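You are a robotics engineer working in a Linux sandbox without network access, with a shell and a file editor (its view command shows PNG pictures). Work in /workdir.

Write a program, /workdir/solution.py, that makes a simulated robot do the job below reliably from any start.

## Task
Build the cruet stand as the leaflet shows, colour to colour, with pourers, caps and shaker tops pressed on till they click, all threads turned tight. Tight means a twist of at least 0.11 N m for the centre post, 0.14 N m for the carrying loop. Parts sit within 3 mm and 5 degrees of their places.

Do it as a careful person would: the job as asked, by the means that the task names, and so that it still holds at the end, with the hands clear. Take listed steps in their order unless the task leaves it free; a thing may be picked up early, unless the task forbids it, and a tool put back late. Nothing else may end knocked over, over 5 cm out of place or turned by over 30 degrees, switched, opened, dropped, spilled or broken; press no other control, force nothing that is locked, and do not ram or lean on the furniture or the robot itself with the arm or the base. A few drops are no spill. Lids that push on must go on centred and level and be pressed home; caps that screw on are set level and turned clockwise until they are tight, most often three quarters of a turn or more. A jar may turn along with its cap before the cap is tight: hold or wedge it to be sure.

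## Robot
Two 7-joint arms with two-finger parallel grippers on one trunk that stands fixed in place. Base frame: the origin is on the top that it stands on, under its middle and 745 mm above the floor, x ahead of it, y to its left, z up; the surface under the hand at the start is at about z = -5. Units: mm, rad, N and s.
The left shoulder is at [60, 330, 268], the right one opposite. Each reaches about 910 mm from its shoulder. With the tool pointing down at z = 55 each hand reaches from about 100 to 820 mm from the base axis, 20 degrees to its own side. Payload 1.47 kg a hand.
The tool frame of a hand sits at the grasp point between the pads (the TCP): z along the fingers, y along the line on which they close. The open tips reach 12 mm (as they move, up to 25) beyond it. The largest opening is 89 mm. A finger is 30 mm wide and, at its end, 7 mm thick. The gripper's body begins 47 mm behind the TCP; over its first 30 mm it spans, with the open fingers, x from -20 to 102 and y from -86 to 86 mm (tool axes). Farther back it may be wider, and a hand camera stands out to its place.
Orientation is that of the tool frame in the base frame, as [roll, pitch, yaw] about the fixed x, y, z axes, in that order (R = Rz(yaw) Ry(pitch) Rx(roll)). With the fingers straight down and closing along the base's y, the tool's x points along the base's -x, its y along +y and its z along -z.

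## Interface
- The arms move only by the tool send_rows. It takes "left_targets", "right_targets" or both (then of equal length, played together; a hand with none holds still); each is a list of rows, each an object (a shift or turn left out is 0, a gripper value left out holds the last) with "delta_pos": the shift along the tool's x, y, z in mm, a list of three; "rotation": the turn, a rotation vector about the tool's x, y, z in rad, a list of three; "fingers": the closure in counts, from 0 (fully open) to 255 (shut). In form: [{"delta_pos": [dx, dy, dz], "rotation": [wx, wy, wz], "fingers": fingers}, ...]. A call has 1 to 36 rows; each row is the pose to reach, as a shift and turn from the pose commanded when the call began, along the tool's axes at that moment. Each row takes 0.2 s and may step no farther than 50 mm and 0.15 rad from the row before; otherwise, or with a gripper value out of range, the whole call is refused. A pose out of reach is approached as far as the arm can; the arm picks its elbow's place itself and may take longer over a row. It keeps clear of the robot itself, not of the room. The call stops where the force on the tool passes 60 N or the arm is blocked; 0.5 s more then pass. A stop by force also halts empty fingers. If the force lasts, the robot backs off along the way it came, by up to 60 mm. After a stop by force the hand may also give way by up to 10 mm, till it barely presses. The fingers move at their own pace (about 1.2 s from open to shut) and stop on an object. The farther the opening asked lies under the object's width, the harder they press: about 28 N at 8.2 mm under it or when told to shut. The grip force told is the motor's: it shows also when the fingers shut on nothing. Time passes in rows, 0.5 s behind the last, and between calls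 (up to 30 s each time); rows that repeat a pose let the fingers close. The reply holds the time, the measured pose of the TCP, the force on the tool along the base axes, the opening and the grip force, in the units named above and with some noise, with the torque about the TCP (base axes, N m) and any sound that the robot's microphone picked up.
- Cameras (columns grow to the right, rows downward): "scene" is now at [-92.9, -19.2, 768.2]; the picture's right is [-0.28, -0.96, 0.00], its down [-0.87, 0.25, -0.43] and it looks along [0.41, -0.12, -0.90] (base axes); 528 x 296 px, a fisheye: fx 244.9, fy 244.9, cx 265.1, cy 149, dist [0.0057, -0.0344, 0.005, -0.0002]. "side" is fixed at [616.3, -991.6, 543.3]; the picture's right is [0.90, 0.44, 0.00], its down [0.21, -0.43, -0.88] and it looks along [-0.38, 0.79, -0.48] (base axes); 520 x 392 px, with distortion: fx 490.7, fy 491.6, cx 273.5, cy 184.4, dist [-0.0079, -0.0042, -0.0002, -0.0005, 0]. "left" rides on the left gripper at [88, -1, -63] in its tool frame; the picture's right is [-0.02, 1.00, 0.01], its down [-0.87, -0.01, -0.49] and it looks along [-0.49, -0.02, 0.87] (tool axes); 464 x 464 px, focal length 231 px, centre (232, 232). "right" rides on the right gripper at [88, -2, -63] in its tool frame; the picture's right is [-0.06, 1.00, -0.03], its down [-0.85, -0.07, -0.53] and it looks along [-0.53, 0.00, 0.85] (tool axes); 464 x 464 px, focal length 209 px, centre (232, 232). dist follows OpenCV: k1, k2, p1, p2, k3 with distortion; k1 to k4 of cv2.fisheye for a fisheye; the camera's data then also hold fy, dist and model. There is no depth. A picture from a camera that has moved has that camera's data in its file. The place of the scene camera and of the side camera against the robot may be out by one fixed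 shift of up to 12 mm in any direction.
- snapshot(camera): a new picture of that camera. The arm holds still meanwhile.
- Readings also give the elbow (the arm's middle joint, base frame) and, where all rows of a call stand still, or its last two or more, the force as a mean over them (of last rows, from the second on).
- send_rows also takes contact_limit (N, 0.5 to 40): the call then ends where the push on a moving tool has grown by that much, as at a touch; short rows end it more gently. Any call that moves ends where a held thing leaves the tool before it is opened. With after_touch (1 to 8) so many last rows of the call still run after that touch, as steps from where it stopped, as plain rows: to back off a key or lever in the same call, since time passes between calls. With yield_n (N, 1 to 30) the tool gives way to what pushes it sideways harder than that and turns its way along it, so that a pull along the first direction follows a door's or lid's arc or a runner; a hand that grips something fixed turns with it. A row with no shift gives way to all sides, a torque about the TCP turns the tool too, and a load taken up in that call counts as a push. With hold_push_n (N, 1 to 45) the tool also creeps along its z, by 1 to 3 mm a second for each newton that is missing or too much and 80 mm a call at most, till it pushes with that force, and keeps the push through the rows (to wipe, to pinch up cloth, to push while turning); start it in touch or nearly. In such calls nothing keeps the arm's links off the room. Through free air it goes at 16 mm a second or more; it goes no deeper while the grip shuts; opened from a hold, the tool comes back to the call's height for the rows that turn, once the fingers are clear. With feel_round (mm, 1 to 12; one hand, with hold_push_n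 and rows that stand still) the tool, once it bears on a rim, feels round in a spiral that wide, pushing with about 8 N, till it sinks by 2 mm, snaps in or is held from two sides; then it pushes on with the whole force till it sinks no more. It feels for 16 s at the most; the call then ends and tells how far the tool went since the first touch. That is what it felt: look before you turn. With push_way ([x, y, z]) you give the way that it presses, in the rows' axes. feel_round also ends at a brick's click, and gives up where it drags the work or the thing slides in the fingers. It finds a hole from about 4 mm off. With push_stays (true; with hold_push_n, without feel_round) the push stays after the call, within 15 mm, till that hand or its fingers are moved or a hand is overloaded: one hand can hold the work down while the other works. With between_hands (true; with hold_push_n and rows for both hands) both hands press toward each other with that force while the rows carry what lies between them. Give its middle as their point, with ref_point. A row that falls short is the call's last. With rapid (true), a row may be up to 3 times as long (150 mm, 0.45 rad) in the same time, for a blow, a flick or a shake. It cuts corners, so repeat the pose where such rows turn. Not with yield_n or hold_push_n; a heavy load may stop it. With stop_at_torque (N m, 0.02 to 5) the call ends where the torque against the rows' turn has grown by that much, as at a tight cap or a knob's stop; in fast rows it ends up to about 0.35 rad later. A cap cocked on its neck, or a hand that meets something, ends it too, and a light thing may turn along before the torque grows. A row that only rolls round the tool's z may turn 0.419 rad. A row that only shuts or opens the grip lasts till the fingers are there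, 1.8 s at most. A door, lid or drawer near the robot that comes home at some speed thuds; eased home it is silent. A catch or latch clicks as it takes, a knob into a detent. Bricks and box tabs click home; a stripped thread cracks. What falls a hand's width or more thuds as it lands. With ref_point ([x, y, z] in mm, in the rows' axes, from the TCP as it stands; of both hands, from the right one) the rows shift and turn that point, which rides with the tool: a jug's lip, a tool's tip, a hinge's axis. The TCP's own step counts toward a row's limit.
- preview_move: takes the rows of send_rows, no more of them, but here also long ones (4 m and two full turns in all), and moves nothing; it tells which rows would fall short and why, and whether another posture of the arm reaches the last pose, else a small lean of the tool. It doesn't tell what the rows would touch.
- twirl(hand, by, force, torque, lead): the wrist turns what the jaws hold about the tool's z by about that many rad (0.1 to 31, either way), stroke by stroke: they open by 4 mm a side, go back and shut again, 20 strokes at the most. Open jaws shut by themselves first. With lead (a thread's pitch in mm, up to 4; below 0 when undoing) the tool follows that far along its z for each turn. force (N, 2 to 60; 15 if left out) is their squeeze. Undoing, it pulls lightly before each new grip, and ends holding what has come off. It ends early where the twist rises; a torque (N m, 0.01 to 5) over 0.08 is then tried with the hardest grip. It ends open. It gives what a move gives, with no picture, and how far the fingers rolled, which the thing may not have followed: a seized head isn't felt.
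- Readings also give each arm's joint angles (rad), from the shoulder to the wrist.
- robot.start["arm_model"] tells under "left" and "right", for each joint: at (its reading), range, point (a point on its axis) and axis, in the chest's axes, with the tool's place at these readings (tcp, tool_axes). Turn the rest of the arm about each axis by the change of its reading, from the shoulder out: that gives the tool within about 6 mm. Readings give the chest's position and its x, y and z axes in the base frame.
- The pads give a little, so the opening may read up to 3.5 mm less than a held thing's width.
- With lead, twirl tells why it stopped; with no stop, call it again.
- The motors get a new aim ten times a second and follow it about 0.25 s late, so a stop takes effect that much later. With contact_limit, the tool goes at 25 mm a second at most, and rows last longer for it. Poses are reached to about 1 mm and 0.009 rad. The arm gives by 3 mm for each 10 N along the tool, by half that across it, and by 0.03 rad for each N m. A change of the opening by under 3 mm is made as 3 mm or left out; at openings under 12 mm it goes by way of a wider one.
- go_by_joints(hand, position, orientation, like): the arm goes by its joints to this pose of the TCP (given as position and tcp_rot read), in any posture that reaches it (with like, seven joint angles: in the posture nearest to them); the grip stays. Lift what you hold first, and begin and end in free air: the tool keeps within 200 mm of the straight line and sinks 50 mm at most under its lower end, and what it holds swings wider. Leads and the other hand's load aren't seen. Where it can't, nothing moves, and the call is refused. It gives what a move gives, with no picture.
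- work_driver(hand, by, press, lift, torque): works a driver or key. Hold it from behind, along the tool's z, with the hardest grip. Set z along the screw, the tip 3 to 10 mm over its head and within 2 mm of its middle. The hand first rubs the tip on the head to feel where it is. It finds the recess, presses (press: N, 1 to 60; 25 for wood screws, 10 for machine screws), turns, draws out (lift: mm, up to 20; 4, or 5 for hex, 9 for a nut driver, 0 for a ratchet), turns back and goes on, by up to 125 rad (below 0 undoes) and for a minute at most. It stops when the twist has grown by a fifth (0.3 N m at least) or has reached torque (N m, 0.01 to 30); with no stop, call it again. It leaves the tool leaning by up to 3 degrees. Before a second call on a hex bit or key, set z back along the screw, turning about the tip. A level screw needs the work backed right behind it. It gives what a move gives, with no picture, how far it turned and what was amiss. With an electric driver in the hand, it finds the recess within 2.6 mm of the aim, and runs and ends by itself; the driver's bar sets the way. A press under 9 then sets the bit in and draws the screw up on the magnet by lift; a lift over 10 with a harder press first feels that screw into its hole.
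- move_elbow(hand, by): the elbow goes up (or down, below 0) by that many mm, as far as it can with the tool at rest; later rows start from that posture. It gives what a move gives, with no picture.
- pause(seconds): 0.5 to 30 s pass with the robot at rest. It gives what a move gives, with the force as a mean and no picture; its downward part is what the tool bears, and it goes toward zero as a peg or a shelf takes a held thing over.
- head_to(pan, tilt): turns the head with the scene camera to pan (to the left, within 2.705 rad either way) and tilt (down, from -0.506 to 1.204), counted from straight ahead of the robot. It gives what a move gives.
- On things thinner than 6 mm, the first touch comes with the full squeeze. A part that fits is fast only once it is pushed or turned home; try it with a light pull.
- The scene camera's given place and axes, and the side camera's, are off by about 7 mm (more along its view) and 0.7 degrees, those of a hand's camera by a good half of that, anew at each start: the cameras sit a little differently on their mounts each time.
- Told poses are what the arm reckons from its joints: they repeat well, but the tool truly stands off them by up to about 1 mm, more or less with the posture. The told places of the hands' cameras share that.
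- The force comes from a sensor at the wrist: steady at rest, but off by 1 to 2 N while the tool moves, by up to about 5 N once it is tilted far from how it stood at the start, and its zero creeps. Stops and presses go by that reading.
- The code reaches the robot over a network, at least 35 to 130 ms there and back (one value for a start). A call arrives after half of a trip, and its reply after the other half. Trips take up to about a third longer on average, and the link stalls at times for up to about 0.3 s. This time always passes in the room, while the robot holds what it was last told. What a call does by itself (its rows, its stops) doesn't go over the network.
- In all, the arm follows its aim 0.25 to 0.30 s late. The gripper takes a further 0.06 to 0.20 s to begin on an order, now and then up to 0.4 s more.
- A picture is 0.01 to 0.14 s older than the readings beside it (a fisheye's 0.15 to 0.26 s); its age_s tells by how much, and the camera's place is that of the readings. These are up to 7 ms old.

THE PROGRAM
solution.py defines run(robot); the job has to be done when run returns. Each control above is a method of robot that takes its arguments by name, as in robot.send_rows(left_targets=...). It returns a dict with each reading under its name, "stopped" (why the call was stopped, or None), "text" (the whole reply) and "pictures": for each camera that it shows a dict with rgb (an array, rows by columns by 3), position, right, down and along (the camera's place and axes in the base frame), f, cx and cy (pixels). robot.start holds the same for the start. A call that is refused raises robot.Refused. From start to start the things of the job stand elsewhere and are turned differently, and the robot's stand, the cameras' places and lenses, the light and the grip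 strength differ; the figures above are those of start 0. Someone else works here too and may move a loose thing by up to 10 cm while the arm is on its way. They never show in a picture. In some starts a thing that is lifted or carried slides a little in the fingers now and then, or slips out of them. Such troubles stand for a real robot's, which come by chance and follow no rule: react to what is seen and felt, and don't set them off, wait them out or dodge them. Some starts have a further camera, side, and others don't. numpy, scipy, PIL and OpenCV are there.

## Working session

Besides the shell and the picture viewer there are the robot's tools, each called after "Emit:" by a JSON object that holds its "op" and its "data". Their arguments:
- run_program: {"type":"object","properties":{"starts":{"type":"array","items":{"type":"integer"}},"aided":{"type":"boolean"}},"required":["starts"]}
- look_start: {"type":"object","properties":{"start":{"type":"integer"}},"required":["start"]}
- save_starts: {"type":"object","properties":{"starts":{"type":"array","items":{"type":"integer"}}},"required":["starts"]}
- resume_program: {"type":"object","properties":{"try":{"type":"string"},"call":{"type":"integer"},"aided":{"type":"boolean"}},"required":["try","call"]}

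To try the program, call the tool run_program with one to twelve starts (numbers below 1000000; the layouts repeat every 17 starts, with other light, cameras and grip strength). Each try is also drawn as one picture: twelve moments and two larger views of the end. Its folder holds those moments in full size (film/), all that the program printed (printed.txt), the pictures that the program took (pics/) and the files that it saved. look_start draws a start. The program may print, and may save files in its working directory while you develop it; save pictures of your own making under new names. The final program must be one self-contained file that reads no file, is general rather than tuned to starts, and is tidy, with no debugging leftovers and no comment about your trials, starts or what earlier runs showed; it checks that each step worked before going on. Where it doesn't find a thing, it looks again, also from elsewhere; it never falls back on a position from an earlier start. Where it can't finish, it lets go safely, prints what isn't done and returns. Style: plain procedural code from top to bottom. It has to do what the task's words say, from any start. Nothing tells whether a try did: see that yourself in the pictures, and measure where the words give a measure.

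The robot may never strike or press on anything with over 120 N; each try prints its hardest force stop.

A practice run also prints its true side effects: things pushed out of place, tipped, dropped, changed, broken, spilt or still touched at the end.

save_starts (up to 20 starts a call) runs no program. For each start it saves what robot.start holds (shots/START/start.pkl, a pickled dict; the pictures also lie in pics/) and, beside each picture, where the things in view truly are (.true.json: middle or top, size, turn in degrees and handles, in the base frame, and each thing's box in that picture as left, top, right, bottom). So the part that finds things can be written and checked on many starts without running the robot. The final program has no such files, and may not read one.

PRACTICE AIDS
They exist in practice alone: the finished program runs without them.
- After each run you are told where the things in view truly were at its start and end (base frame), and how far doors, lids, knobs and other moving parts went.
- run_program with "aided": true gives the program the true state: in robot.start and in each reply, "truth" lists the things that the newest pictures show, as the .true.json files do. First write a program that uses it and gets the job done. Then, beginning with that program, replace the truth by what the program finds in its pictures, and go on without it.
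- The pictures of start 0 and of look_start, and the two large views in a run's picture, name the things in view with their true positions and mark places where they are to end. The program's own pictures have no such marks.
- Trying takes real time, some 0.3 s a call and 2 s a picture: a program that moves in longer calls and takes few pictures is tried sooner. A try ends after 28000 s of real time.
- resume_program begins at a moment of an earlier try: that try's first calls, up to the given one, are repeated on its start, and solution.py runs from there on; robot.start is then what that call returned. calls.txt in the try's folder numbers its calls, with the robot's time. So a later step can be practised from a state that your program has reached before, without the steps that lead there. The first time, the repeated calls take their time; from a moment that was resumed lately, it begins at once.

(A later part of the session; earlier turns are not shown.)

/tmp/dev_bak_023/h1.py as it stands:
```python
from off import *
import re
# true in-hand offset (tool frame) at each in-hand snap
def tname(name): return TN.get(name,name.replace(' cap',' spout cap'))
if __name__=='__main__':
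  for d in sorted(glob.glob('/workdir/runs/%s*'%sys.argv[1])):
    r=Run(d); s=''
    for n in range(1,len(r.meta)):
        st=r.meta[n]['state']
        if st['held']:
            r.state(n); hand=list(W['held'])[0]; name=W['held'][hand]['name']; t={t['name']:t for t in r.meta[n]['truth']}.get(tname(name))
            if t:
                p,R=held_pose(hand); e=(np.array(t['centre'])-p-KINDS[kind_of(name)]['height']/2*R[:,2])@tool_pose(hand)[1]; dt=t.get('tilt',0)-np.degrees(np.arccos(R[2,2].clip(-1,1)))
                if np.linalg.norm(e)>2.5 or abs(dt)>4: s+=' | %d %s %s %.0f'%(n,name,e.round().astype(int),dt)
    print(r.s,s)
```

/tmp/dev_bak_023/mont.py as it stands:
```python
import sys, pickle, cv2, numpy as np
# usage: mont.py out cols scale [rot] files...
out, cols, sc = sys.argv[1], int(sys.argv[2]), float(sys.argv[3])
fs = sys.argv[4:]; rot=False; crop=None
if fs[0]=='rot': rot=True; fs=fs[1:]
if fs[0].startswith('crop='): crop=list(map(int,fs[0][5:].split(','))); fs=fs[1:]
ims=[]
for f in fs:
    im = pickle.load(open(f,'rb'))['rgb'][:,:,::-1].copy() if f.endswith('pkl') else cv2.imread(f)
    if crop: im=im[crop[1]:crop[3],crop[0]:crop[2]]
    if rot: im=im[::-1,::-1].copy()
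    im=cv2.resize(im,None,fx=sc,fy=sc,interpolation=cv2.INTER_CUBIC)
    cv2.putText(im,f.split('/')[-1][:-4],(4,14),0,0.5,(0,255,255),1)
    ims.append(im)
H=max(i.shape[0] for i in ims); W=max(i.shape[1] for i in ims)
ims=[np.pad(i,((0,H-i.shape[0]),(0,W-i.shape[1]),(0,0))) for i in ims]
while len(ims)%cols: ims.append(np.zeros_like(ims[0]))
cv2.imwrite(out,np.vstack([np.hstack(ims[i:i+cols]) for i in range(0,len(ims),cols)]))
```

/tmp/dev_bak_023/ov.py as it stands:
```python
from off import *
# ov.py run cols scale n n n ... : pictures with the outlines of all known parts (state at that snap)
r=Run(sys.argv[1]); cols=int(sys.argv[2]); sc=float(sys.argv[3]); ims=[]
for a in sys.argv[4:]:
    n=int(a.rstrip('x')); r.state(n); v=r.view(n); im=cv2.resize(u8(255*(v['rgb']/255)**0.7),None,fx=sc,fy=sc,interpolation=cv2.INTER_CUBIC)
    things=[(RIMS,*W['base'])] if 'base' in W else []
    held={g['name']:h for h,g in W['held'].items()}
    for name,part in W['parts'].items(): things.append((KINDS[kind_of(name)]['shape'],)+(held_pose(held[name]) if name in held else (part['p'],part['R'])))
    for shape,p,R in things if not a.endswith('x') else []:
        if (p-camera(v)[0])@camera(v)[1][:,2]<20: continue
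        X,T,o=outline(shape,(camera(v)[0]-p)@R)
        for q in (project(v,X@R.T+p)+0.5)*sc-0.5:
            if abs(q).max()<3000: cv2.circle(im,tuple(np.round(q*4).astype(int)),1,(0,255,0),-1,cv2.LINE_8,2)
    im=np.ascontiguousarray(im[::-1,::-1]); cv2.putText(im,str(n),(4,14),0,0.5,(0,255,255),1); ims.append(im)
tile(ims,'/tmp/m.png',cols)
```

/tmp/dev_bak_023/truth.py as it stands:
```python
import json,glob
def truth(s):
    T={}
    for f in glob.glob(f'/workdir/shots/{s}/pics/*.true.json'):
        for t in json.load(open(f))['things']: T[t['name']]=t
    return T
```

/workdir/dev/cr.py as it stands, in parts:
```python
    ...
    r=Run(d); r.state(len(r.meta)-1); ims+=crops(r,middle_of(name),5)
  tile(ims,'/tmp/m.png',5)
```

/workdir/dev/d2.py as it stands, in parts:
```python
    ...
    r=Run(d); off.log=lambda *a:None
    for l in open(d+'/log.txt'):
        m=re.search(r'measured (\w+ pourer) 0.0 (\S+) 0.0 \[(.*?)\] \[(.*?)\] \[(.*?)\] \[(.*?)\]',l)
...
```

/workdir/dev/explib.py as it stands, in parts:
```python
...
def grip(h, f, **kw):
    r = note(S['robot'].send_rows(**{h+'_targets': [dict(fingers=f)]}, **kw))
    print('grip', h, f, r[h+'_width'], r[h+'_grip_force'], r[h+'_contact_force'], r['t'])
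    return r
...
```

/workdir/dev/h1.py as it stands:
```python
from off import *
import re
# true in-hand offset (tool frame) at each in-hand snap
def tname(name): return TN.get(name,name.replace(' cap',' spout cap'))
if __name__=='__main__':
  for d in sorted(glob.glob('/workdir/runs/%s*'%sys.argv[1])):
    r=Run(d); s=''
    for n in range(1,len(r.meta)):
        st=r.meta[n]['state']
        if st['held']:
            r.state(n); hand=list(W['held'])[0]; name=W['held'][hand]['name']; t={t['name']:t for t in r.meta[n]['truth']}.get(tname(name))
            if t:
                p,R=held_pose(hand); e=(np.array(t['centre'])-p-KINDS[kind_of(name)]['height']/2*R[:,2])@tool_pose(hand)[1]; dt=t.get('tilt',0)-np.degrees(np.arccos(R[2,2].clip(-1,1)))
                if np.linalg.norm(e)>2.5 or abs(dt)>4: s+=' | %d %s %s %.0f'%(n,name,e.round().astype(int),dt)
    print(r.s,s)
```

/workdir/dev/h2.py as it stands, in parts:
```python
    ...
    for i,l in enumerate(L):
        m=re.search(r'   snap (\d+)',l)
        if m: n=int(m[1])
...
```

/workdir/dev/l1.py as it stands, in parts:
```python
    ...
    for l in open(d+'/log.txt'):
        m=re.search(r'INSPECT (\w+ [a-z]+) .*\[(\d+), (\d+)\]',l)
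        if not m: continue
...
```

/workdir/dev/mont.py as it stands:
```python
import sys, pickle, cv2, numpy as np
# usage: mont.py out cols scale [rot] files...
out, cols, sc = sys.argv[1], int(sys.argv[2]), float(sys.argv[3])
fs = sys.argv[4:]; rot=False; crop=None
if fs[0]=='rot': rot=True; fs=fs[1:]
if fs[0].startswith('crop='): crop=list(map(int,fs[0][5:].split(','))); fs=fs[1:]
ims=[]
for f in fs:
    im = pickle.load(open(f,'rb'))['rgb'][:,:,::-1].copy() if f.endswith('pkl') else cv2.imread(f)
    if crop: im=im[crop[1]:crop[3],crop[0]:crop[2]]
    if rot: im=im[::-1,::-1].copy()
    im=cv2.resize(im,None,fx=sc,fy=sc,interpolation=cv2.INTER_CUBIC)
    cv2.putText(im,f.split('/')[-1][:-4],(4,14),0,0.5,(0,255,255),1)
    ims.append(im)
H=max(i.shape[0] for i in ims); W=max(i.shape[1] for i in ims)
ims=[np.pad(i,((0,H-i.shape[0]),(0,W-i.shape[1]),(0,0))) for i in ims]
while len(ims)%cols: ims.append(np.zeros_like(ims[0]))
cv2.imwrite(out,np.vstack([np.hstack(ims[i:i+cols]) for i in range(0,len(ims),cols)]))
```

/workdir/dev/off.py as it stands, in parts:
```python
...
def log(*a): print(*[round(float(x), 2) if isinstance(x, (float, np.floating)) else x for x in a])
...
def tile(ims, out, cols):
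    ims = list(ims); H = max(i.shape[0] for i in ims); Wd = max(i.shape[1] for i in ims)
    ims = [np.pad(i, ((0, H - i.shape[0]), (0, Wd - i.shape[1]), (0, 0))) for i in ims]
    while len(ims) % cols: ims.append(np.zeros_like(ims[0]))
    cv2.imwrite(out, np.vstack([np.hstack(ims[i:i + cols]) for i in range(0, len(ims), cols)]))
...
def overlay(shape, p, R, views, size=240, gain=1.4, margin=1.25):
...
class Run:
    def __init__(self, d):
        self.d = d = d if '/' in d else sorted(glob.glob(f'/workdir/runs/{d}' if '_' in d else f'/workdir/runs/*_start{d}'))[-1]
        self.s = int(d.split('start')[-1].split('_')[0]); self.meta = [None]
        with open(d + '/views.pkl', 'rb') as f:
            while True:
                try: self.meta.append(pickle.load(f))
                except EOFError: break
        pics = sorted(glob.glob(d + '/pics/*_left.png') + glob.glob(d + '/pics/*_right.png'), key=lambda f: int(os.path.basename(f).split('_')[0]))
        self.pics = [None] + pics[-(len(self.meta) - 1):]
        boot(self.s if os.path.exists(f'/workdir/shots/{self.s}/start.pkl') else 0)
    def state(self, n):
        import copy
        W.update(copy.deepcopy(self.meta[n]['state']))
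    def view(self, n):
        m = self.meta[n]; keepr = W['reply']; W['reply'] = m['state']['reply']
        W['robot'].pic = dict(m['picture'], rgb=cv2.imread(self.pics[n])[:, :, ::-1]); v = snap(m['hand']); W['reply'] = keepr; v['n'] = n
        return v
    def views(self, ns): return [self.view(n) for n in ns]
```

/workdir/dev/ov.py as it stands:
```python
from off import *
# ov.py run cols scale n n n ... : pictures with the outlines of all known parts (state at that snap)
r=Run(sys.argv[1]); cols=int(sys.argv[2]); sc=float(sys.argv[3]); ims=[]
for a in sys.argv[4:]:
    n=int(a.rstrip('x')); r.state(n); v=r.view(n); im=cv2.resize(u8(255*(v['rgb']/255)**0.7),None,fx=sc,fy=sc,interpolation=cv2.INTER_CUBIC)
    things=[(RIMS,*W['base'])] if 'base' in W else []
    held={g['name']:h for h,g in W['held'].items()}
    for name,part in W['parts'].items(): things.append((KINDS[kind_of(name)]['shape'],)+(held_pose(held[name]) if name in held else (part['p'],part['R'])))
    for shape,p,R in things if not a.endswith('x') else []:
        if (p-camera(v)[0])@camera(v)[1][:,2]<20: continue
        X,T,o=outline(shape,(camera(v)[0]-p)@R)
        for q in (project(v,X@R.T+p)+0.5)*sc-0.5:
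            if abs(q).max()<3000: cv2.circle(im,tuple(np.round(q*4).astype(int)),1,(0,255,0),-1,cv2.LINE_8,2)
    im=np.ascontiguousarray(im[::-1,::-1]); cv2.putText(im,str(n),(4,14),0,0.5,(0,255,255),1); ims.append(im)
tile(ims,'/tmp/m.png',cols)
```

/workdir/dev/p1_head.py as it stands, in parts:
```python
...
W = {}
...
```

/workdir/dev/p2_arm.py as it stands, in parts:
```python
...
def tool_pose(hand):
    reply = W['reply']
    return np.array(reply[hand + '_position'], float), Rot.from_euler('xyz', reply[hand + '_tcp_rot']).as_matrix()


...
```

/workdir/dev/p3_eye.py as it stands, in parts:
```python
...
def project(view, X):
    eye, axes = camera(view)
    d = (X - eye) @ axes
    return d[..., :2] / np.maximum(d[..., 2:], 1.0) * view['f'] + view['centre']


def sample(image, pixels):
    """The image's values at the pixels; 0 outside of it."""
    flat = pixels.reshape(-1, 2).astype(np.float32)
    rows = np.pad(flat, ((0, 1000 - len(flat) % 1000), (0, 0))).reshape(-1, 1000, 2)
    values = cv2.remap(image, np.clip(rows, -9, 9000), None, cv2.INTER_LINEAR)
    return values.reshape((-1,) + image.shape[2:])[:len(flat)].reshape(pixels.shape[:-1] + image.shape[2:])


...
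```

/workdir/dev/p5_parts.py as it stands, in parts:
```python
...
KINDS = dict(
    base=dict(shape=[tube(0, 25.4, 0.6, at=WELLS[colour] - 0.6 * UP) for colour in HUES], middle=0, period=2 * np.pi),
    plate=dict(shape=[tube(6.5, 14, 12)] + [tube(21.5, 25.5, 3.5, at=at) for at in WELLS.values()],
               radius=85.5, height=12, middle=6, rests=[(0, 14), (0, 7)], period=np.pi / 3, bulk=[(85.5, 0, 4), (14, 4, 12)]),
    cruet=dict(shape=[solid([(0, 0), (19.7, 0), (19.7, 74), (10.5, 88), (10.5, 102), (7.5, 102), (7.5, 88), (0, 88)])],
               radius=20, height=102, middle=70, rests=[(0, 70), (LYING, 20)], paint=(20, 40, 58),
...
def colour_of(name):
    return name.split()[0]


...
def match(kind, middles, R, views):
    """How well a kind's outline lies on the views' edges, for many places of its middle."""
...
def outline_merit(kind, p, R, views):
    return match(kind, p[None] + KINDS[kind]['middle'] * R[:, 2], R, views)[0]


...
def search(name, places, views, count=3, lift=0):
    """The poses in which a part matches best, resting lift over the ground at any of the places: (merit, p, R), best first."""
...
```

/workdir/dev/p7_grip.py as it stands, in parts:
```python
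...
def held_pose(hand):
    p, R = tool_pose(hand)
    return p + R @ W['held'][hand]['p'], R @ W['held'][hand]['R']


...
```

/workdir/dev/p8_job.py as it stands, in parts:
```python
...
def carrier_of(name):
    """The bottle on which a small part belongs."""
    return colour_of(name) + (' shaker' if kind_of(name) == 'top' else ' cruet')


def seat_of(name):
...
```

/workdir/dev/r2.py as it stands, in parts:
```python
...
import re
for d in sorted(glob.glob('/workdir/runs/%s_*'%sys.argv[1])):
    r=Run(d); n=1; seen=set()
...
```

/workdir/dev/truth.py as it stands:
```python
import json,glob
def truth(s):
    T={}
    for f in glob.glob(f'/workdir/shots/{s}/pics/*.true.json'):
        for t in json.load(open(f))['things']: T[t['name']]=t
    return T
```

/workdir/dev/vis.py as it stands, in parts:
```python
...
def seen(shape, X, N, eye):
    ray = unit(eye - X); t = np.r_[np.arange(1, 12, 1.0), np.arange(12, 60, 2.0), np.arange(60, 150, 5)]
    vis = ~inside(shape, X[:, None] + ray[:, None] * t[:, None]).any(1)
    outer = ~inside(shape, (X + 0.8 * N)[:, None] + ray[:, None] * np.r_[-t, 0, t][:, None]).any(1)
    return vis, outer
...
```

```bash
cd /workdir; rm -rf /tmp/dev_bak_030; mkdir /tmp/dev_bak_030; cp dev/p*.py solution.py /tmp/dev_bak_030; cd dev; sed -i "s/g=re.search(r'\\\\((.\*?)\\\\)',b)/g=re.search(r'\\\\((.*?)\\\\)',b)/" ls1; ./ls2 $(cd ../runs; ls -d 030*) | grep -vE '^[0-9]+ [a-z ]+ 0: M0\.[4-9][0-9]? <[^>]*> S0\.[3-9][0-9]?$' | grep -vE '^[0-9]+ [a-z ]+ 1: M0\.[4-9][0-9]? <[^>]*> S0\.[3-9][0-9]? H\S+ H\S+ (\*snap )?p-?[0-5]( PRESS)?( \*snap)? I0\.[4-9]' | grep -vE '^[0-9]+ [a-z ]+ 0: M0\.[4-9][0-9]? <[^>]*> S0\.[3-9][0-9]? H\S+ H\S+ (\{stud [5-8]\.[0-9]\} )?(\*snap )?p-?[0-6]( TQ( t\.[0-9]+){1,8})?( PRESS)?( \*snap)? I0\.[4-9]' | grep -v review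 | cut -c1-260
```

```text
# 030_start57
912 blue pourer 0: M0.51 <L,75,0.0,3.9,4.1,6.4> S0.01
925 blue pourer 1: M0.07 A M0.54 <R,-125,-0.8,10.8,15.5,16.1> S0.31
979 blue pourer 2: M0.54 <L,-45,0.0,0.8,2.1,3.4> S0.56 H0.0/0.41 H0.5/0.33 p14 p13 p14 p13 p13 p11 p13 p13 p13 p10 p10 p10 p10 p10 p13
1100 blue pourer 3: M0.57 <L,-45,0.0,0.0,1.9,3.4> S0.52 H-1.5/0.45 H0.5/0.48 p1 *snap I0.58 [0.48 0.1 -0.47]
1193 black cap 0: M0.6 <R,90,0.0,4.0,7.4,10.5> S0.59 H0.0/0.7 H-0.5/0.48 p19 p19 p19 p19 p19 p19 p19 p19 p19 p19 p19 p19 p19 p19 p19
1427 blue cap 0: M0.65 <R,-45,0.0,0.2,2.8,4.3> S0.72 H-0.5/0.57 *thud STOP(the held thing left the tool)
1453 blue cap 1: A M0.71 <R,-45,0.0,0.6,2.0,3.5> S0.78 H-1.0/0.63 H-0.5/0.49 p0 *snap I0.69 [1.13 -0.41 -0.41]
# 030_start59
108 post 0: M0.52 <R,0,0.0,0.0,0.4,1.7> S0.54 H-1.5/0.57 H-3.0/0.54 p3 TQ t.06 t.06 t.1 t.1 t.04 t.09 t.09 t.13 t.09 t.12 t.12 t.15 t.14 t.18 I0.46 [0.11 0.14 -0.1 ]
253 post 1: TQ t.18 t.19 t.14 t.11 t.17 t.23 I0.48 [-0.2 -0.07 0.16]
838 black pourer 0: M0.53 <L,90,0.0,4.0,4.8,6.5> S0.43 H-1.0/0.45 H0.0/0.48 p-0 PRESS *snap I0.39 [0.08 -0.74 0.23]
1286 blue cap 0: REFUSED M0.73 <R,-125,0.0,5.8,6.0,7.6> S0.66
# 030_start60
104 post 0: M0.57 <R,0,0.0,0.0,0.9,1.2> S0.54 H-1.0/0.58 H1.0/0.48 p3 TQ t.09 t.11 t.13 t.15 t.14 t.16 t.15 t.04 t.14 t.17 t.23 I0.49 [-0.04 0.24 -0.03]
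588 green shaker 0: M0.58 <R,-20,0.0,0.0,0.2,9.2> S0.56 H-1.5/0.53 REFUSED H-1.5/0.54 p-1 I0.51 [1.05 -0.49 -1.01]
693 yellow cruet 0: M0.57 <L,-20,0.0,0.0,0.1,2.3> S0.47 H0.5/0.55 NOROUTE NOROUTE H1.0/0.43 p0 I0.53 [-0.79 -0.85 -2.47]
816 black pourer 0: M0.07 A M0.54 <R,-113,0.0,4.6,5.0,6.8> S0.63
# 030_start63
627 black cruet 0: M0.58 <L,75,0.0,4.0,4.3,6.0> S0.06
640 black cruet 1: M0.13 A M0.52 <L,75,0.0,5.1,5.5,7.2> S0.53 H-1.0/0.45 H1.5/0.51 p-3 I0.51 [0.22 1.69 -2.12]
898 black pourer 1: M0.52 <R,-45,0.0,0.0,1.5,2.6> S0.49 H2.5/0.15
923 black pourer 2: M0.61 <R,60,0.0,2.3,3.3,5.1> S0.68 H-2.0/0.57 H4.0/0.57 p0 *snap I0.62 [-0.32 -0.26 -1.65]
1067 blue pourer 1: M0.51 <R,-45,0.0,0.0,1.6,2.7> S0.48 H-4.0/0.15
1094 blue pourer 2: M0.59 <R,60,0.0,2.3,3.4,5.5> S0.67 H-1.5/0.6 H5.0/0.65 p1 *snap I0.53 [-0.98 -0.73 -2.14]
1137 red pourer 0: M0.58 <R,-45,0.0,0.0,1.4,2.5> S0.5 H1.5/0.14
# 030_start65
333 loop 0: M0.63 <R,-60,0.0,0.9,3.3,4.6> S0.55 H-0.5/0.39 H0.5/0.51 {stud 8.9} p7 TQ t.13 t.12 t.29 t.35 I0.5 [-0.49 -0.01 -0.64]
599 green shaker 0: M0.54 <R,-20,0.0,0.0,0.4,9.3> S0.52 H-1.0/0.48 REFUSED REFUSED H-1.0/0.5 p-1 I0.57 [-0.27 0.06 0.07]
701 yellow cruet 0: M0.58 <L,-20,0.0,0.0,0.2,2.3> S0.49 H-0.5/0.5 NOROUTE NOROUTE H0.5/0.43 p1 I0.49 [0.06 0.18 1.35]
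1079 black cap 0: REFUSED M0.61 <L,-60,0.0,1.5,3.5,4.9> S0.67 H-0.5/0.59 H-0.5/0.62 p1 *snap I0.62 [-0.01 0.31 -0.17]
# 030_start67
971 red pourer 0: M0.6 <R,-45,0.0,0.0,3.2,4.3> S0.57 H0.5/0.43 *thud STOP(the held thing left the tool)
990 red pourer 1: A M0.57 <R,-45,0.0,0.0,0.7,1.4> S0.54 H-0.5/0.55 H0.0/0.47 p1 *snap I0.62 [0.43 -4.64 -0.79]
1036 black cap 0: M0.66 <R,-45,0.0,0.6,4.1,5.4> S0.7 H-2.0/0.52 STOP(the held thing left the tool)
1062 black cap 1: A M0.64 <R,-60,0.0,1.5,5.7,7.3> S0.56 H1.0/0.54 H-0.5/0.52 p17 p17 p1 *snap I0.64 [0.91 0.24 -0.61]
1316 green top 0: M0.7 <R,-20,0.0,1.8,2.1,10.1> S0.63 H-1.0/0.64 REFUSED REFUSED H-1.5/0.63 p3 *snap I0.7 [-1.37 0.52 -0.34]
# 030_start69
855 blue pourer 0: M0.51 <L,-35,1.6,3.6,10.3,11.0> S0.5 NOROUTE NOROUTE NOROUTE NOROUTE
899 blue pourer 1: NOROUTE NOROUTE NOROUTE NOROUTE NOROUTE NOROUTE NOROUTE NOROUTE NOROUTE NOROUTE NOROUTE NOROUTE NOROUTE NOROUTE NOROUTE NOROUTE NOROUTE NOROUTE A NOROUTE M0.47 <R,-100,0.4,4.0,8.6,10.8> S0.42
988 blue pourer 2: M0.53 <L,-45,0.0,0.2,3.0,4.3> S0.03
1005 blue pourer 3: M0.02 A M0.54 <R,-75,0.4,2.7,6.1,7.7> S0.44
1055 blue pourer 4: M0.57 <L,-45,0.0,0.0,2.9,3.9> S0.51 H-2.5/0.42 H0.0/0.42 p1 *snap I0.52 [-0.07 -0.86 -1.19]
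1146 black cap 0: M0.03 A A A A M0.05 A A A M0.6 <L,-35,0.0,4.5,8.5,9.3> S0.79 H-3.0/0.7 H1.0/0.5 p18 p2 *snap I0.64 [2.25 0.51 -0.66]
1266 yellow cap 0: M0.06 A M0.74 <L,-45,0.0,0.6,4.7,5.8> S0.79 H-1.5/0.62 H0.0/0.51 p1 *snap I0.64 [-1.27 0.35 -0.91]
# 030_start70
111 post 0: M0.53 <L,0,0.0,0.0,0.4,0.6> S0.44 H-0.5/0.55 H2.0/0.55 p4 TQ t.12 t.09 t.02 t.12 t.1 t.07 t.14 t.17 t.15 t.15 t.17 t.09 t.02 t.12 I0.46 [0.09 0.13 0.13]
253 post 1: TQ t.16 t0.03 t.08 t.14 t.17 t.2 t.16 t.13 t.11 t.15 t.08 t.18 t.18 t.2 I0.46 [0.13 0.32 0.16]
300 post 2: TQ t.11 t.14 t.22 t.16 t.19 t.17 t.11 t.11 t.12 t.14 t.13 t.19 t.15 t.11 I0.47 [0.19 0.11 0.1 ]
347 post 3: TQ t.13 t.13 t.08 t.17 t.21 t.26 I0.45 [-0.01 0.21 0.22]
466 loop 0: M0.63 <L,-60,0.0,0.6,2.5,3.6> S0.71 H-3.5/0.51 H0.0/0.38 {stud 6.5} p6 p9 p8 p8 p8 p8 p8 p8 p8 p8 p8 p9 p11 p9 p15
586 loop 1: M0.66 <L,-52,0.0,0.5,2.5,3.4> S0.56 H-2.5/0.5 H-1.5/0.55 {stud 7.1} p6 TQ t.12 t.12 t.14 t.26 t.33 I0.51 [0.11 -0.58 -0.35]
# 030_start72
541 orange shaker 0: M0.6 <R,-20,0.0,0.0,0.5,1.7> S0.53 H-1.0/0.54 H-1.0/0.46 p4 p34 p3 p3 p1 I0.55 [-1.71 -3.4 -1.32]
620 green shaker 0: M0.56 <L,-30,0.0,0.3,2.4,6.2> S0.58 H-0.5/0.52 H-0.5/0.41 p5 p-1 I0.54 [2.03 -3.86 -1.82]
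1200 red cap 0: REFUSED M0.74 <L,60,0.0,3.3,10.7,13.4> S0.71 H0.0/0.7 H0.5/0.6 p2 *snap I0.62 [-0.25 -0.15 -0.58]
# 030_start75
964 red pourer 0: M0.54 <L,-45,0.0,0.6,3.0,4.1> S0.5 H2.0/0.15
1032 black cap 0: M0.09 A M0.65 <L,-60,0.0,1.5,2.6,4.1> S0.58 H3.0/0.62 H1.5/0.62 *snap p0 I0.53 [-0.04 -0.55 -0.21]
1182 blue cap 0: REFUSED M0.59 <L,60,1.6,3.7,11.4,12.6> S0.49
# 030_start78
946 red pourer 0: M0.57 <R,90,0.0,4.0,5.2,6.6> S0.1
959 red pourer 1: M0.04 A M0.49 <R,90,0.0,4.0,5.5,7.0> S0.46 H-1.0/0.55 H0.0/0.46 p10 p8 *snap I0.66 [-0.98 3.89 -0.89]
1200 red cap 0: M0.65 <R,-45,0.0,0.6,9.0,10.2> S0.69 H1.0/0.52 STOP(the held thing left the tool)
1232 red cap 1: A M0.62 <R,-45,0.0,0.6,2.3,3.0> S0.68 H-1.5/0.54 H-1.5/0.76 p15 p15 p-0 *snap I0.63 [-0.43 4.09 -0.2 ]
# 030_start81
117 post 0: M0.53 <L,0,0.0,0.0,0.4,2.6> S0.5 H0.5/0.19
143 post 1: M0.54 <L,0,0.0,0.0,0.4,2.7> S0.56 H-0.5/0.53 H-1.0/0.51 p3 TQ t.13 t.19 t.16 t.2 t.28 I0.49 [-0.01 -0.16 0.01]
724 blue cruet 0: M0.53 <L,-20,0.0,0.0,0.5,0.8> S0.52 STOP(the held thing left the tool)
1053 black cap 0: REFUSED M0.71 <L,-45,0.0,0.6,4.3,5.5> S0.75 H1.5/0.61 H2.0/0.69 p0 *snap I0.62 [3.19 0.48 -0.43]
1280 orange top 0: M0.73 <L,-15,0.0,1.4,1.8,11.1> S0.61 H-1.0/0.65 REFUSED H-0.5/0.57 p1 PRESS *snap I0.68 [0.67 -0.62 -1.07]
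1376 green top 0: M0.74 <L,-20,0.0,1.8,2.1,9.4> S0.56 H-1.0/0.7 REFUSED *thud STOP(the held thing left the tool)
1396 green top 1: A M0.67 <L,-20,0.0,1.8,2.8,10.1> S0.56 H-1.0/0.61 REFUSED H-1.0/0.57 p1 PRESS *snap I0.63 [0.97 1.37 -1.35]
```

```bash
cd /workdir/dev; cat > fin.py <<'EOF'
# fin.py NNN: the program's last picture and the film's end view of each try
from off import *
ims=[]
for d in sorted(glob.glob('/workdir/runs/%s_*'%sys.argv[1])):
    r=Run(d) if os.path.exists(d+'/views.pkl') else None
    pics=sorted(glob.glob(d+'/pics/*_left.png')+glob.glob(d+'/pics/*_right.png'),key=lambda f:int(os.path.basename(f).split('_')[0]))
    im=cv2.imread(pics[-int(sys.argv[2]) if len(sys.argv)>2 else -1]); im=np.ascontiguousarray((255*(im/255.)**0.7).astype(np.uint8)[::-1,::-1][104:464,52:412])
    cv2.putText(im,d.split('start')[1],(4,18),0,0.6,(0,255,255),2); ims.append(im)
tile(ims,'/tmp/m.png',4)
EOF
python fin.py 030 5; ls ../runs/030_start69 ../runs/030_start69/film
```

```text
../runs/030_start69:
calls.txt
film
film.png
log.txt
pics
printed.txt
solution.py
views.pkl

../runs/030_start69/film:
00_0s.png
01_40s.png
02_121s.png
03_178s.png
04_252s.png
05_391s.png
06_544s.png
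07_830s.png
08_981s.png
09_1147s.png
10_1411s.png
11_1575s.png
```

View /tmp/m.png

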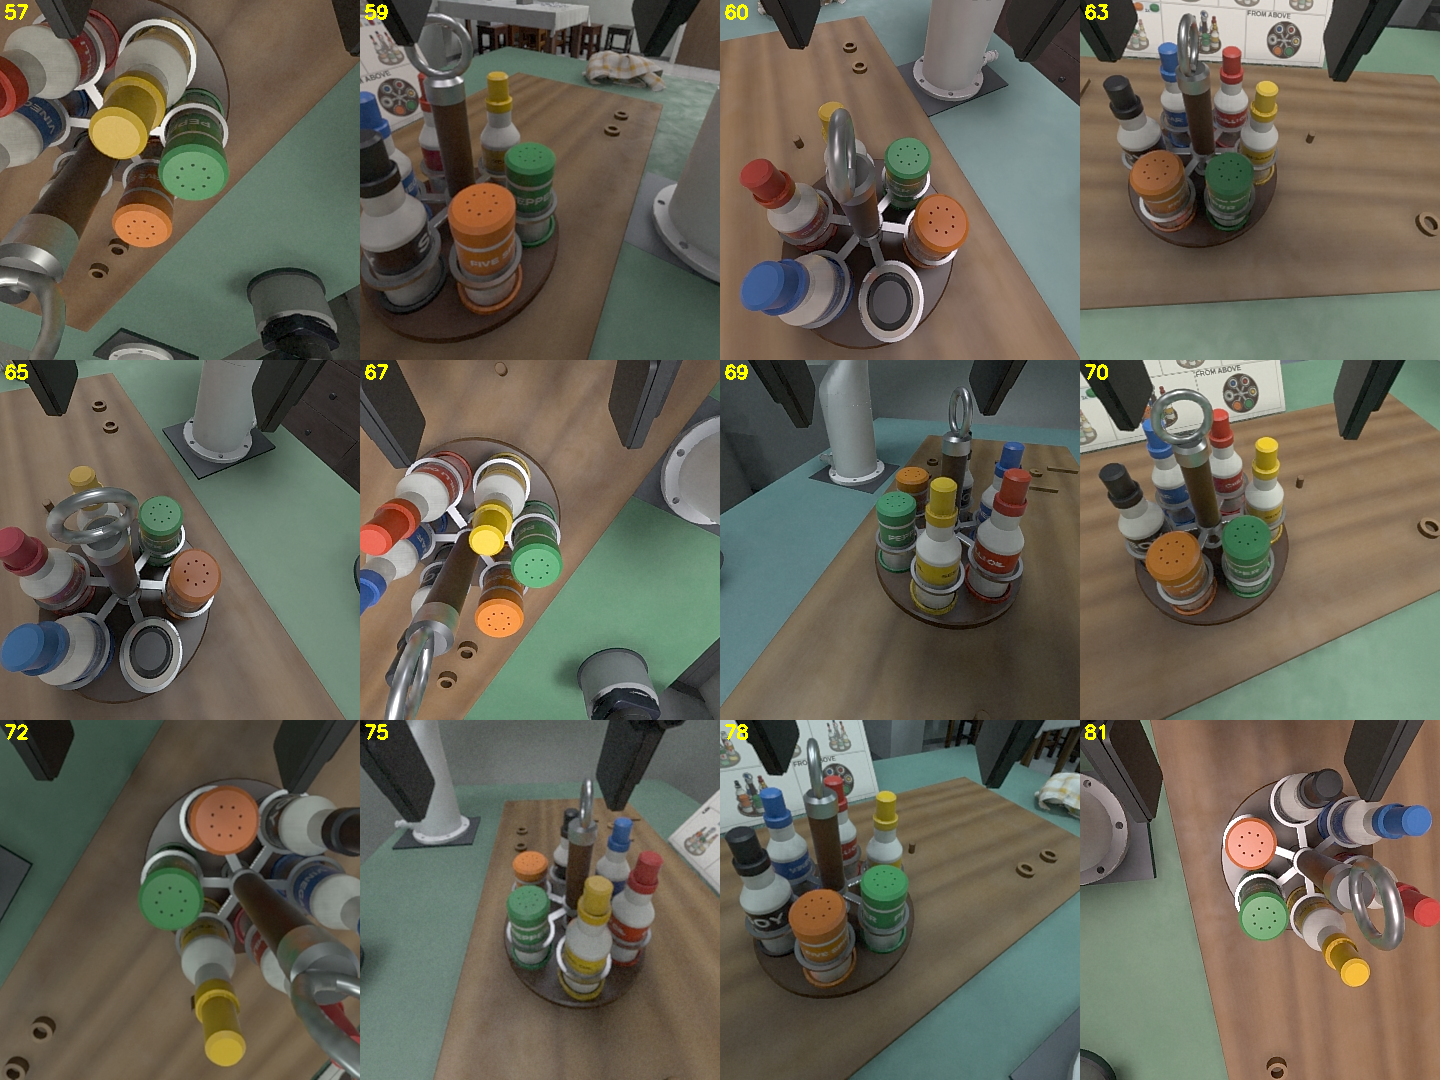

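```bash
cd /workdir/dev; cat > d4.py <<'EOF'
from off import *
from h1 import tname
import re
A=[]
for d in sorted(glob.glob('/workdir/runs/028*')+glob.glob('/workdir/runs/030*')):
    r=Run(d); n=0; last={}; pend=None; seen=set()
    for l in open(d+'/log.txt'):
        m=re.search(r'   snap (\d+)',l)
        if m:
            n=int(m[1])
            if pend:
                st=r.meta[n]['state']
                if pend in st['parts']: last[colour_of(pend)]=(st['parts'][pend]['p'],n-1)
                pend=None
        m=re.search(r'INSPECT (\w+ [a-z]+) ',l)
        if m: pend=m[1]
        m=re.search(r'in hand (\w+ (pourer|cap|top))',l)
        if m and m[1] not in seen:
            name=m[1]; r.state(n); T={t['name']:t for k in (n,min(n+1,len(r.meta)-1))[::-1] for t in r.meta[k]['truth'] or []}; t=T.get(tname(carrier_of(name)))
            p,k=last[colour_of(name)]; t0={t['name']:t for t in r.meta[k]['truth'] or []}.get(tname(carrier_of(name)))
            if t and t0:
                seen.add(name); c=np.array(t['centre'])[:2]
                A.append([np.linalg.norm(c-seat_of(name)[:2]),np.linalg.norm(c-p[:2]),np.linalg.norm(np.array(t0['centre'])[:2]-p[:2]),('pourer','cap','top').index(m[2])])
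A=np.array(A)
for k in range(3): print(k,(A[:,3]==k).sum()); print(np.percentile(A[A[:,3]==k,:3],[50,80,95,100],axis=0).T)
EOF
python d4.py
for s in 63 75 81; do grep -B1 "in hand.* 0\.1[0-9]*$" ../runs/030_start$s/log.txt | grep snap; done
```

```text
0 95
[[0.93 1.68 2.72 8.06]
 [0.94 1.58 2.47 8.51]
 [0.93 1.51 2.09 2.95]]
1 94
[[1.18 1.88 3.06 4.45]
 [0.61 0.93 1.43 8.79]
 [0.53 0.86 1.14 1.76]]
2 46
[[1.02 1.58 2.6  3.3 ]
 [1.07 1.51 2.28 6.21]
 [1.05 1.46 1.68 1.78]]
[915.2 1335]    snap 114 right
[1086.8 1550]    snap 135 right
[1153.8 1634]    snap 146 right
[977.7 1384]    snap 124 left
[137.8 360]    snap 29 left
```

```bash
cd /workdir/dev; grep -E "\] (plate|base|INSPECT|==)" ../runs/030_start57/log.txt | sed -n 14,70p | cut -c1-100; python - <<'EOF'
from off import *
r=Run('030_start57'); prev=None
for n in range(40,len(r.meta)):
    T={t['name']:t for t in r.meta[n]['truth'] or []}
    if 'ring plate' in T and 'soy cruet' in T:
        cur=(T['ring plate']['centre'][:2],T['ring plate']['yaw'],T['soy cruet']['centre'][:2])
        if cur!=prev: print(n,r.meta[n]['state']['reply']['t'],cur,r.meta[n]['state']['base'][0][:2])
        prev=cur
EOF
python ov.py 030_start63 3 1 114 135 146; cp /tmp/m.png /tmp/a.png; python ov.py 030_start81 1 1 29; python mont.py /tmp/m2.png 2 0.8 /tmp/a.png /tmp/m.png
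```

```text
[547.5 875] base 0.53 [ 1.52  0.8  -0.19] 0.02
[547.5 875] plate 0.7 [ 0.87  0.27 30.41] 0.65
[547.5 876] INSPECT loop 0.43 [-0.34  0.16 -0.59] 0.37 [53, 54]
[547.5 876] == orange shaker 0
[591.5 914] plate 0.64 [ 0.11  0.45 29.87] 0.42
[591.5 914] INSPECT orange shaker 0.54 [ 0.53 -0.76 -1.38] 0.22 [60, 61]
[591.5 914] == green shaker 0
[630.6 955] plate 0.54 [ 0.5  -0.09 29.92] 0.8
[630.6 956] INSPECT green shaker 0.54 [-0.86  0.1  -1.  ] 0.26 [67, 68]
[630.6 956] == black cruet 0
[672.9 1000] plate 0.58 [ 1.8   0.41 29.78] 0.53
[672.9 1000] INSPECT black cruet 0.46 [-0.98 -0.06  1.03] 0.23 [74, 75]
[672.9 1000] == yellow cruet 0
[711.6 1048] plate 0.66 [ 0.63  0.3  30.48] 0.91
[711.6 1048] INSPECT yellow cruet 0.56 [ 0.91 -0.6  -0.83] 0.33 [81, 82]
[711.6 1048] == blue cruet 0
[751.6 1097] plate 0.58 [ 0.98  0.18 30.4 ] 0.65
[751.6 1097] INSPECT blue cruet 0.5 [-0.11  0.78  0.66] 0.1 [88, 89]
[751.6 1097] == red cruet 0
[789.0 1144] plate 0.45 [ 1.17  0.34 30.35] 0.61
[789.0 1145] INSPECT red cruet 0.53 [0.53 0.49 1.21] 0.13 [95, 96]
[789.0 1145] == black pourer 0
[833.9 1212] plate 0.4 [ 0.54  0.53 30.28] 0.6
[833.9 1212] INSPECT black pourer 0.58 [ 0.79  0.14 -1.02] 0.16 [102, 103]
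[833.9 1212] == yellow pourer 0
[912.3 1345] plate 0.58 [ 1.44 -0.44 30.98] 0.72
[912.3 1345] INSPECT yellow pourer 0.61 [-0.43  1.61  0.  ] 0.21 [109, 110]
[912.3 1345] == blue pourer 0
[925.4 1359] == blue pourer 1
[979.7 1427] == blue pourer 2
[1100.8 1609] plate 0.64 [ 5.1  -2.33 31.32] -2.05
[1100.8 1609] == blue pourer 3
[1147.6 1674] plate 0.61 [ 0.47  0.37 31.02] -1.95
[1147.6 1674] INSPECT blue pourer 0.58 [ 0.48  0.1  -0.47] 0.01 [134, 135]
[1147.6 1674] == red pourer 0
[1193.0 1731] plate 0.54 [ 1.21  0.3  30.66] -1.98
[1193.0 1732] INSPECT red pourer 0.72 [ 0.07 -0.03 -1.47] 0.12 [141, 142]
[1193.0 1732] == black cap 0
[1330.3 1952] plate 0.46 [ 0.73  0.54 30.3 ] -2.0
[1330.3 1952] == black cap 1
[1380.6 2018] plate 0.49 [ 0.49  0.12 30.18] -1.95
[1380.6 2018] INSPECT black cap 0.64 [ 1.12 -0.54 -0.59] 0.05 [157, 158]
[1380.6 2018] == yellow cap 0
[1427.9 2077] plate 0.49 [ 1.74  0.45 30.63] -1.96
[1427.9 2078] INSPECT yellow cap 0.63 [-0.58  0.42 -0.2 ] 0.08 [165, 166]
[1427.9 2078] == blue cap 0
[1453.3 2098] == blue cap 1
[1511.2 2171] plate 0.52 [ 0.22  0.07 30.34] -2.0
[1511.2 2172] INSPECT blue cap 0.69 [ 1.13 -0.41 -0.41] 0.05 [181, 182]
[1511.2 2172] == red cap 0
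[1557.9 2230] plate 0.54 [ 1.23  0.11 30.39] -1.97
[1557.9 2230] INSPECT red cap 0.62 [ 0.07 -0.04 -0.23] 0.03 [189, 190]
[1557.9 2230] == orange top 0
[1594.6 2270] plate 0.46 [ 0.63  0.27 30.03] -2.02
[1594.6 2270] INSPECT orange top 0.77 [-0.26 -0.51  0.16] 0.21 [196, 197]
[1594.6 2270] == green top 0
[1635.1 2322] plate 0.54 [ 1.25 -0.01 29.81] -2.01
40 294.6 ([324.0, -140.0], 31.0, [479.0, -551.0]) [ 322.85 -140.14]
53 545.4 ([325.0, -139.0], 31.0, [479.0, -551.0]) [ 323.35 -140.13]
73 654.4 ([325.0, -139.0], 31.0, [323.0, -80.0]) [ 323.76 -139.5 ]
74 670.8 ([325.0, -139.0], 31.0, [324.0, -80.0]) [ 323.76 -139.5 ]
102 831.5 ([325.0, -139.0], 31.0, [324.0, -79.0]) [ 324.88 -139.35]
109 909.1 ([326.0, -139.0], 31.0, [324.0, -79.0]) [ 324.56 -139.09]
122 985.3 ([330.0, -142.0], 28.0, [332.0, -83.0]) [ 325.13 -139.8 ]
```

View /tmp/m2.png

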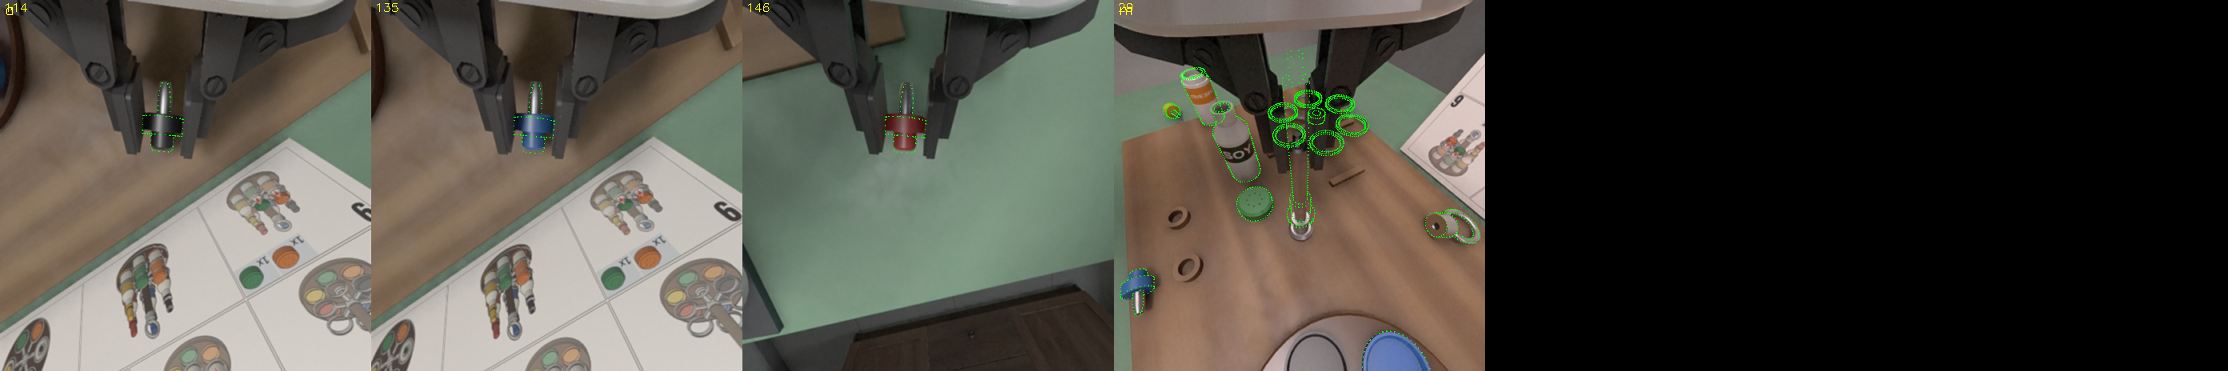

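```bash
cd /workdir/dev; awk '/== blue pourer 1/,/== blue pourer 2/' ../runs/030_start57/log.txt | grep -v "grip blue.*None"| cut -c1-170 | tail -32; cat > d5.py <<'EOF'
from off import *
r=Run('030_start63'); ims=[]
for n in (114,146):
    r.state(n); hand=list(W['held'])[0]; grip=W['held'][hand]; view=r.view(n); p,R=tool_pose(hand); kind='pourer'
    middle=grip['p']+15*grip['R'][:,2]; v=dict(view, place=(view['place'] - p) @ R, axes=R.T @ view['axes'])
    print(middle,match(kind,middle[None],grip['R'],[v]), outline_merit(kind,*held_pose(hand),[view]),sample(view['clear'],project(v,middle[None])))
    e=np.linalg.norm(view['edges'],axis=2)
    ims+=overlay(KINDS[kind]['shape'],*held_pose(hand),[view,dict(view,rgb=np.dstack([e*200,e*200,100*view['clear']]))],400,2.0,1.6)
tile(ims,'/tmp/m.png',4)
EOF
python d5.py
```

```text
[940.0 1374]    . left [284.7  25.8 164.2] e [0.56 0.39 0.15] F [-0.1 -0.2 -0.4] T [ 0.06  0.01 -0.01] w 36.4 0.1
[941.6 1375]    . left [284.8  25.9 164.2] e [0.66 0.49 0.15] F [ 0.  -0.3 -0.6] T [0.07 0.04 0.  ] w 88.7 0.1
[941.6 1375]    snap 116 left
[945.1 1378]    . left [299.7  84.8 157.3] e [-0.29 -0.35  0.17] F [-0.5 -0.4 -0.4] T [ 0.07 -0.05  0.01] w 88.7 0.1
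[945.1 1378]    snap 117 left
[949.5 1382]    . left [224.4  41.3 156.8] e [-0.08 -0.25 -0.33] F [-0.3 -0.5 -0.5] T [ 0.08 -0.04  0.03] w 88.7 0.0
[949.5 1383]    snap 118 left
[949.5 1383] again blue pourer 0.4 0.54 [309.79 -28.44  14.88]
[952.3 1385]    . left [339.9 330.3 450.6] e [-0.15  0.17  0.6 ] F [-0.3 -0.4 -0.8] T [ 0.08 -0.01 -0.01] w 88.7 0.2
[954.6 1387]    . right [320.9  -1.7 141.9] e [-0.72  0.27 -1.13] F [0.  0.3 0.8] T [ 0.   -0.02  0.01] w 88.4 0.0
[955.6 1388]    . right [321.7 -27.7 100.5] e [0.08 0.41 0.09] F [-0.2  0.3  1. ] T [ 0.02 -0.05  0.03] w 88.4 0.1
[955.6 1388]    snap 119 right
[957.3 1390]    . right [287.6 -17.8 123.5] e [-0.31  0.39 -0.22] F [-0.1  0.   1. ] T [0.03 0.02 0.02] w 88.4 0.0
[957.3 1390]    snap 120 right
[957.3 1391] measured blue pourer 0.0 0.54 0.0 [309.06 -29.47  14.45] [ 0.85 -0.53  0.02] [ 0.19  0.29 -0.06] [119, 120]
[957.3 1393] grip blue pourer ('right', -60, 0.0, 0.7, 3.2, 5.2) [ 1.08  0.49  0.09  1.9  -0.66  1.02  2.26]
[957.3 1395] grip blue pourer ('left', -45, 0.0, 0.0, 2.1, 3.7) [ 0.98  0.03  0.08  2.67 -1.39  0.77  2.52]
[957.3 1402] grip blue pourer ('right', -125, -0.8, 10.8, 15.5, 16.1) [ 0.99  0.55  0.04  1.79 -0.29  1.45 -0.72]
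[964.6 1407]    . right [288.  -18.1 123.2] e [ 0.09  0.09 -0.52] F [-0.1  0.2  0.6] T [-0.01  0.    0.  ] w 46.9 0.1
[966.3 1408]    . right [332.2  -7.3  70.7] e [ 0.25 -0.64 -0.69] F [0.1 0.4 1.1] T [ 0.03 -0.04  0.  ] w 46.9 0.0
[966.3 1409]    snap 121 right
[966.3 1409] grip blue pourer ('right', -125, -0.8, 10.8, 15.5, 16.1)
[966.3 1409] still there blue pourer 0.31
[968.8 1411]    . right [329.1 -34.2  37.3] e [ 0.26 -0.01  0.1 ] F [ 0.1 -0.1  1.2] T [ 0.11 -0.03  0.01] w 46.9 0.0
[970.4 1414]    . right [328.7 -31.5  39.3] e [-0.14  2.69  2.1 ] F [-0.3  3.3  5.1] T [ 0.02  0.01 -0.04] w 24.8 28.2
[971.5 1417]    . right [329.4 -34.7  76.5] e [ 0.56 -0.51 -0.7 ] F [0.1 0.1 0.9] T [ 0.04 -0.03  0.01] w 24.8 27.9
[973.8 1420]    . right [369.1  81.3  71.4] e [ 0.44  0.54 -0.15] F [0.4 0.4 0.7] T [-0.08  0.02  0.03] w 24.8 28.1
[976.6 1423]    . right [368.9  80.3  40.6] e [ 0.24 -0.46  0.05] F [0.2 0.7 0.3] T [-0.13  0.02  0.04] w 24.8 28.2
[977.6 1425]    . right [368.9  80.2  40.5] e [ 0.24 -0.56 -0.05] F [0.3 0.5 0.6] T [-0.1   0.01  0.03] w 33.7 0.0
[978.5 1426]    . right [369.   80.4  43.8] e [ 0.34 -0.36  0.25] F [0.3 0.3 0.9] T [-0.07  0.01  0.02] w 33.7 0.0
[979.7 1427]    . right [385.1  78.4  84.4] e [ 0.41  0.05 -0.06] F [-0.2  0.2  0.8] T [-0.07 -0.06  0.01] w 33.7 0.1
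[979.7 1427] == blue pourer 2
[-6.19  0.   17.98] [0.02] 0.020435798025624403 [1.]
[-6.25 -0.   18.28] [0.03] 0.028410938601222596 [1.]
```

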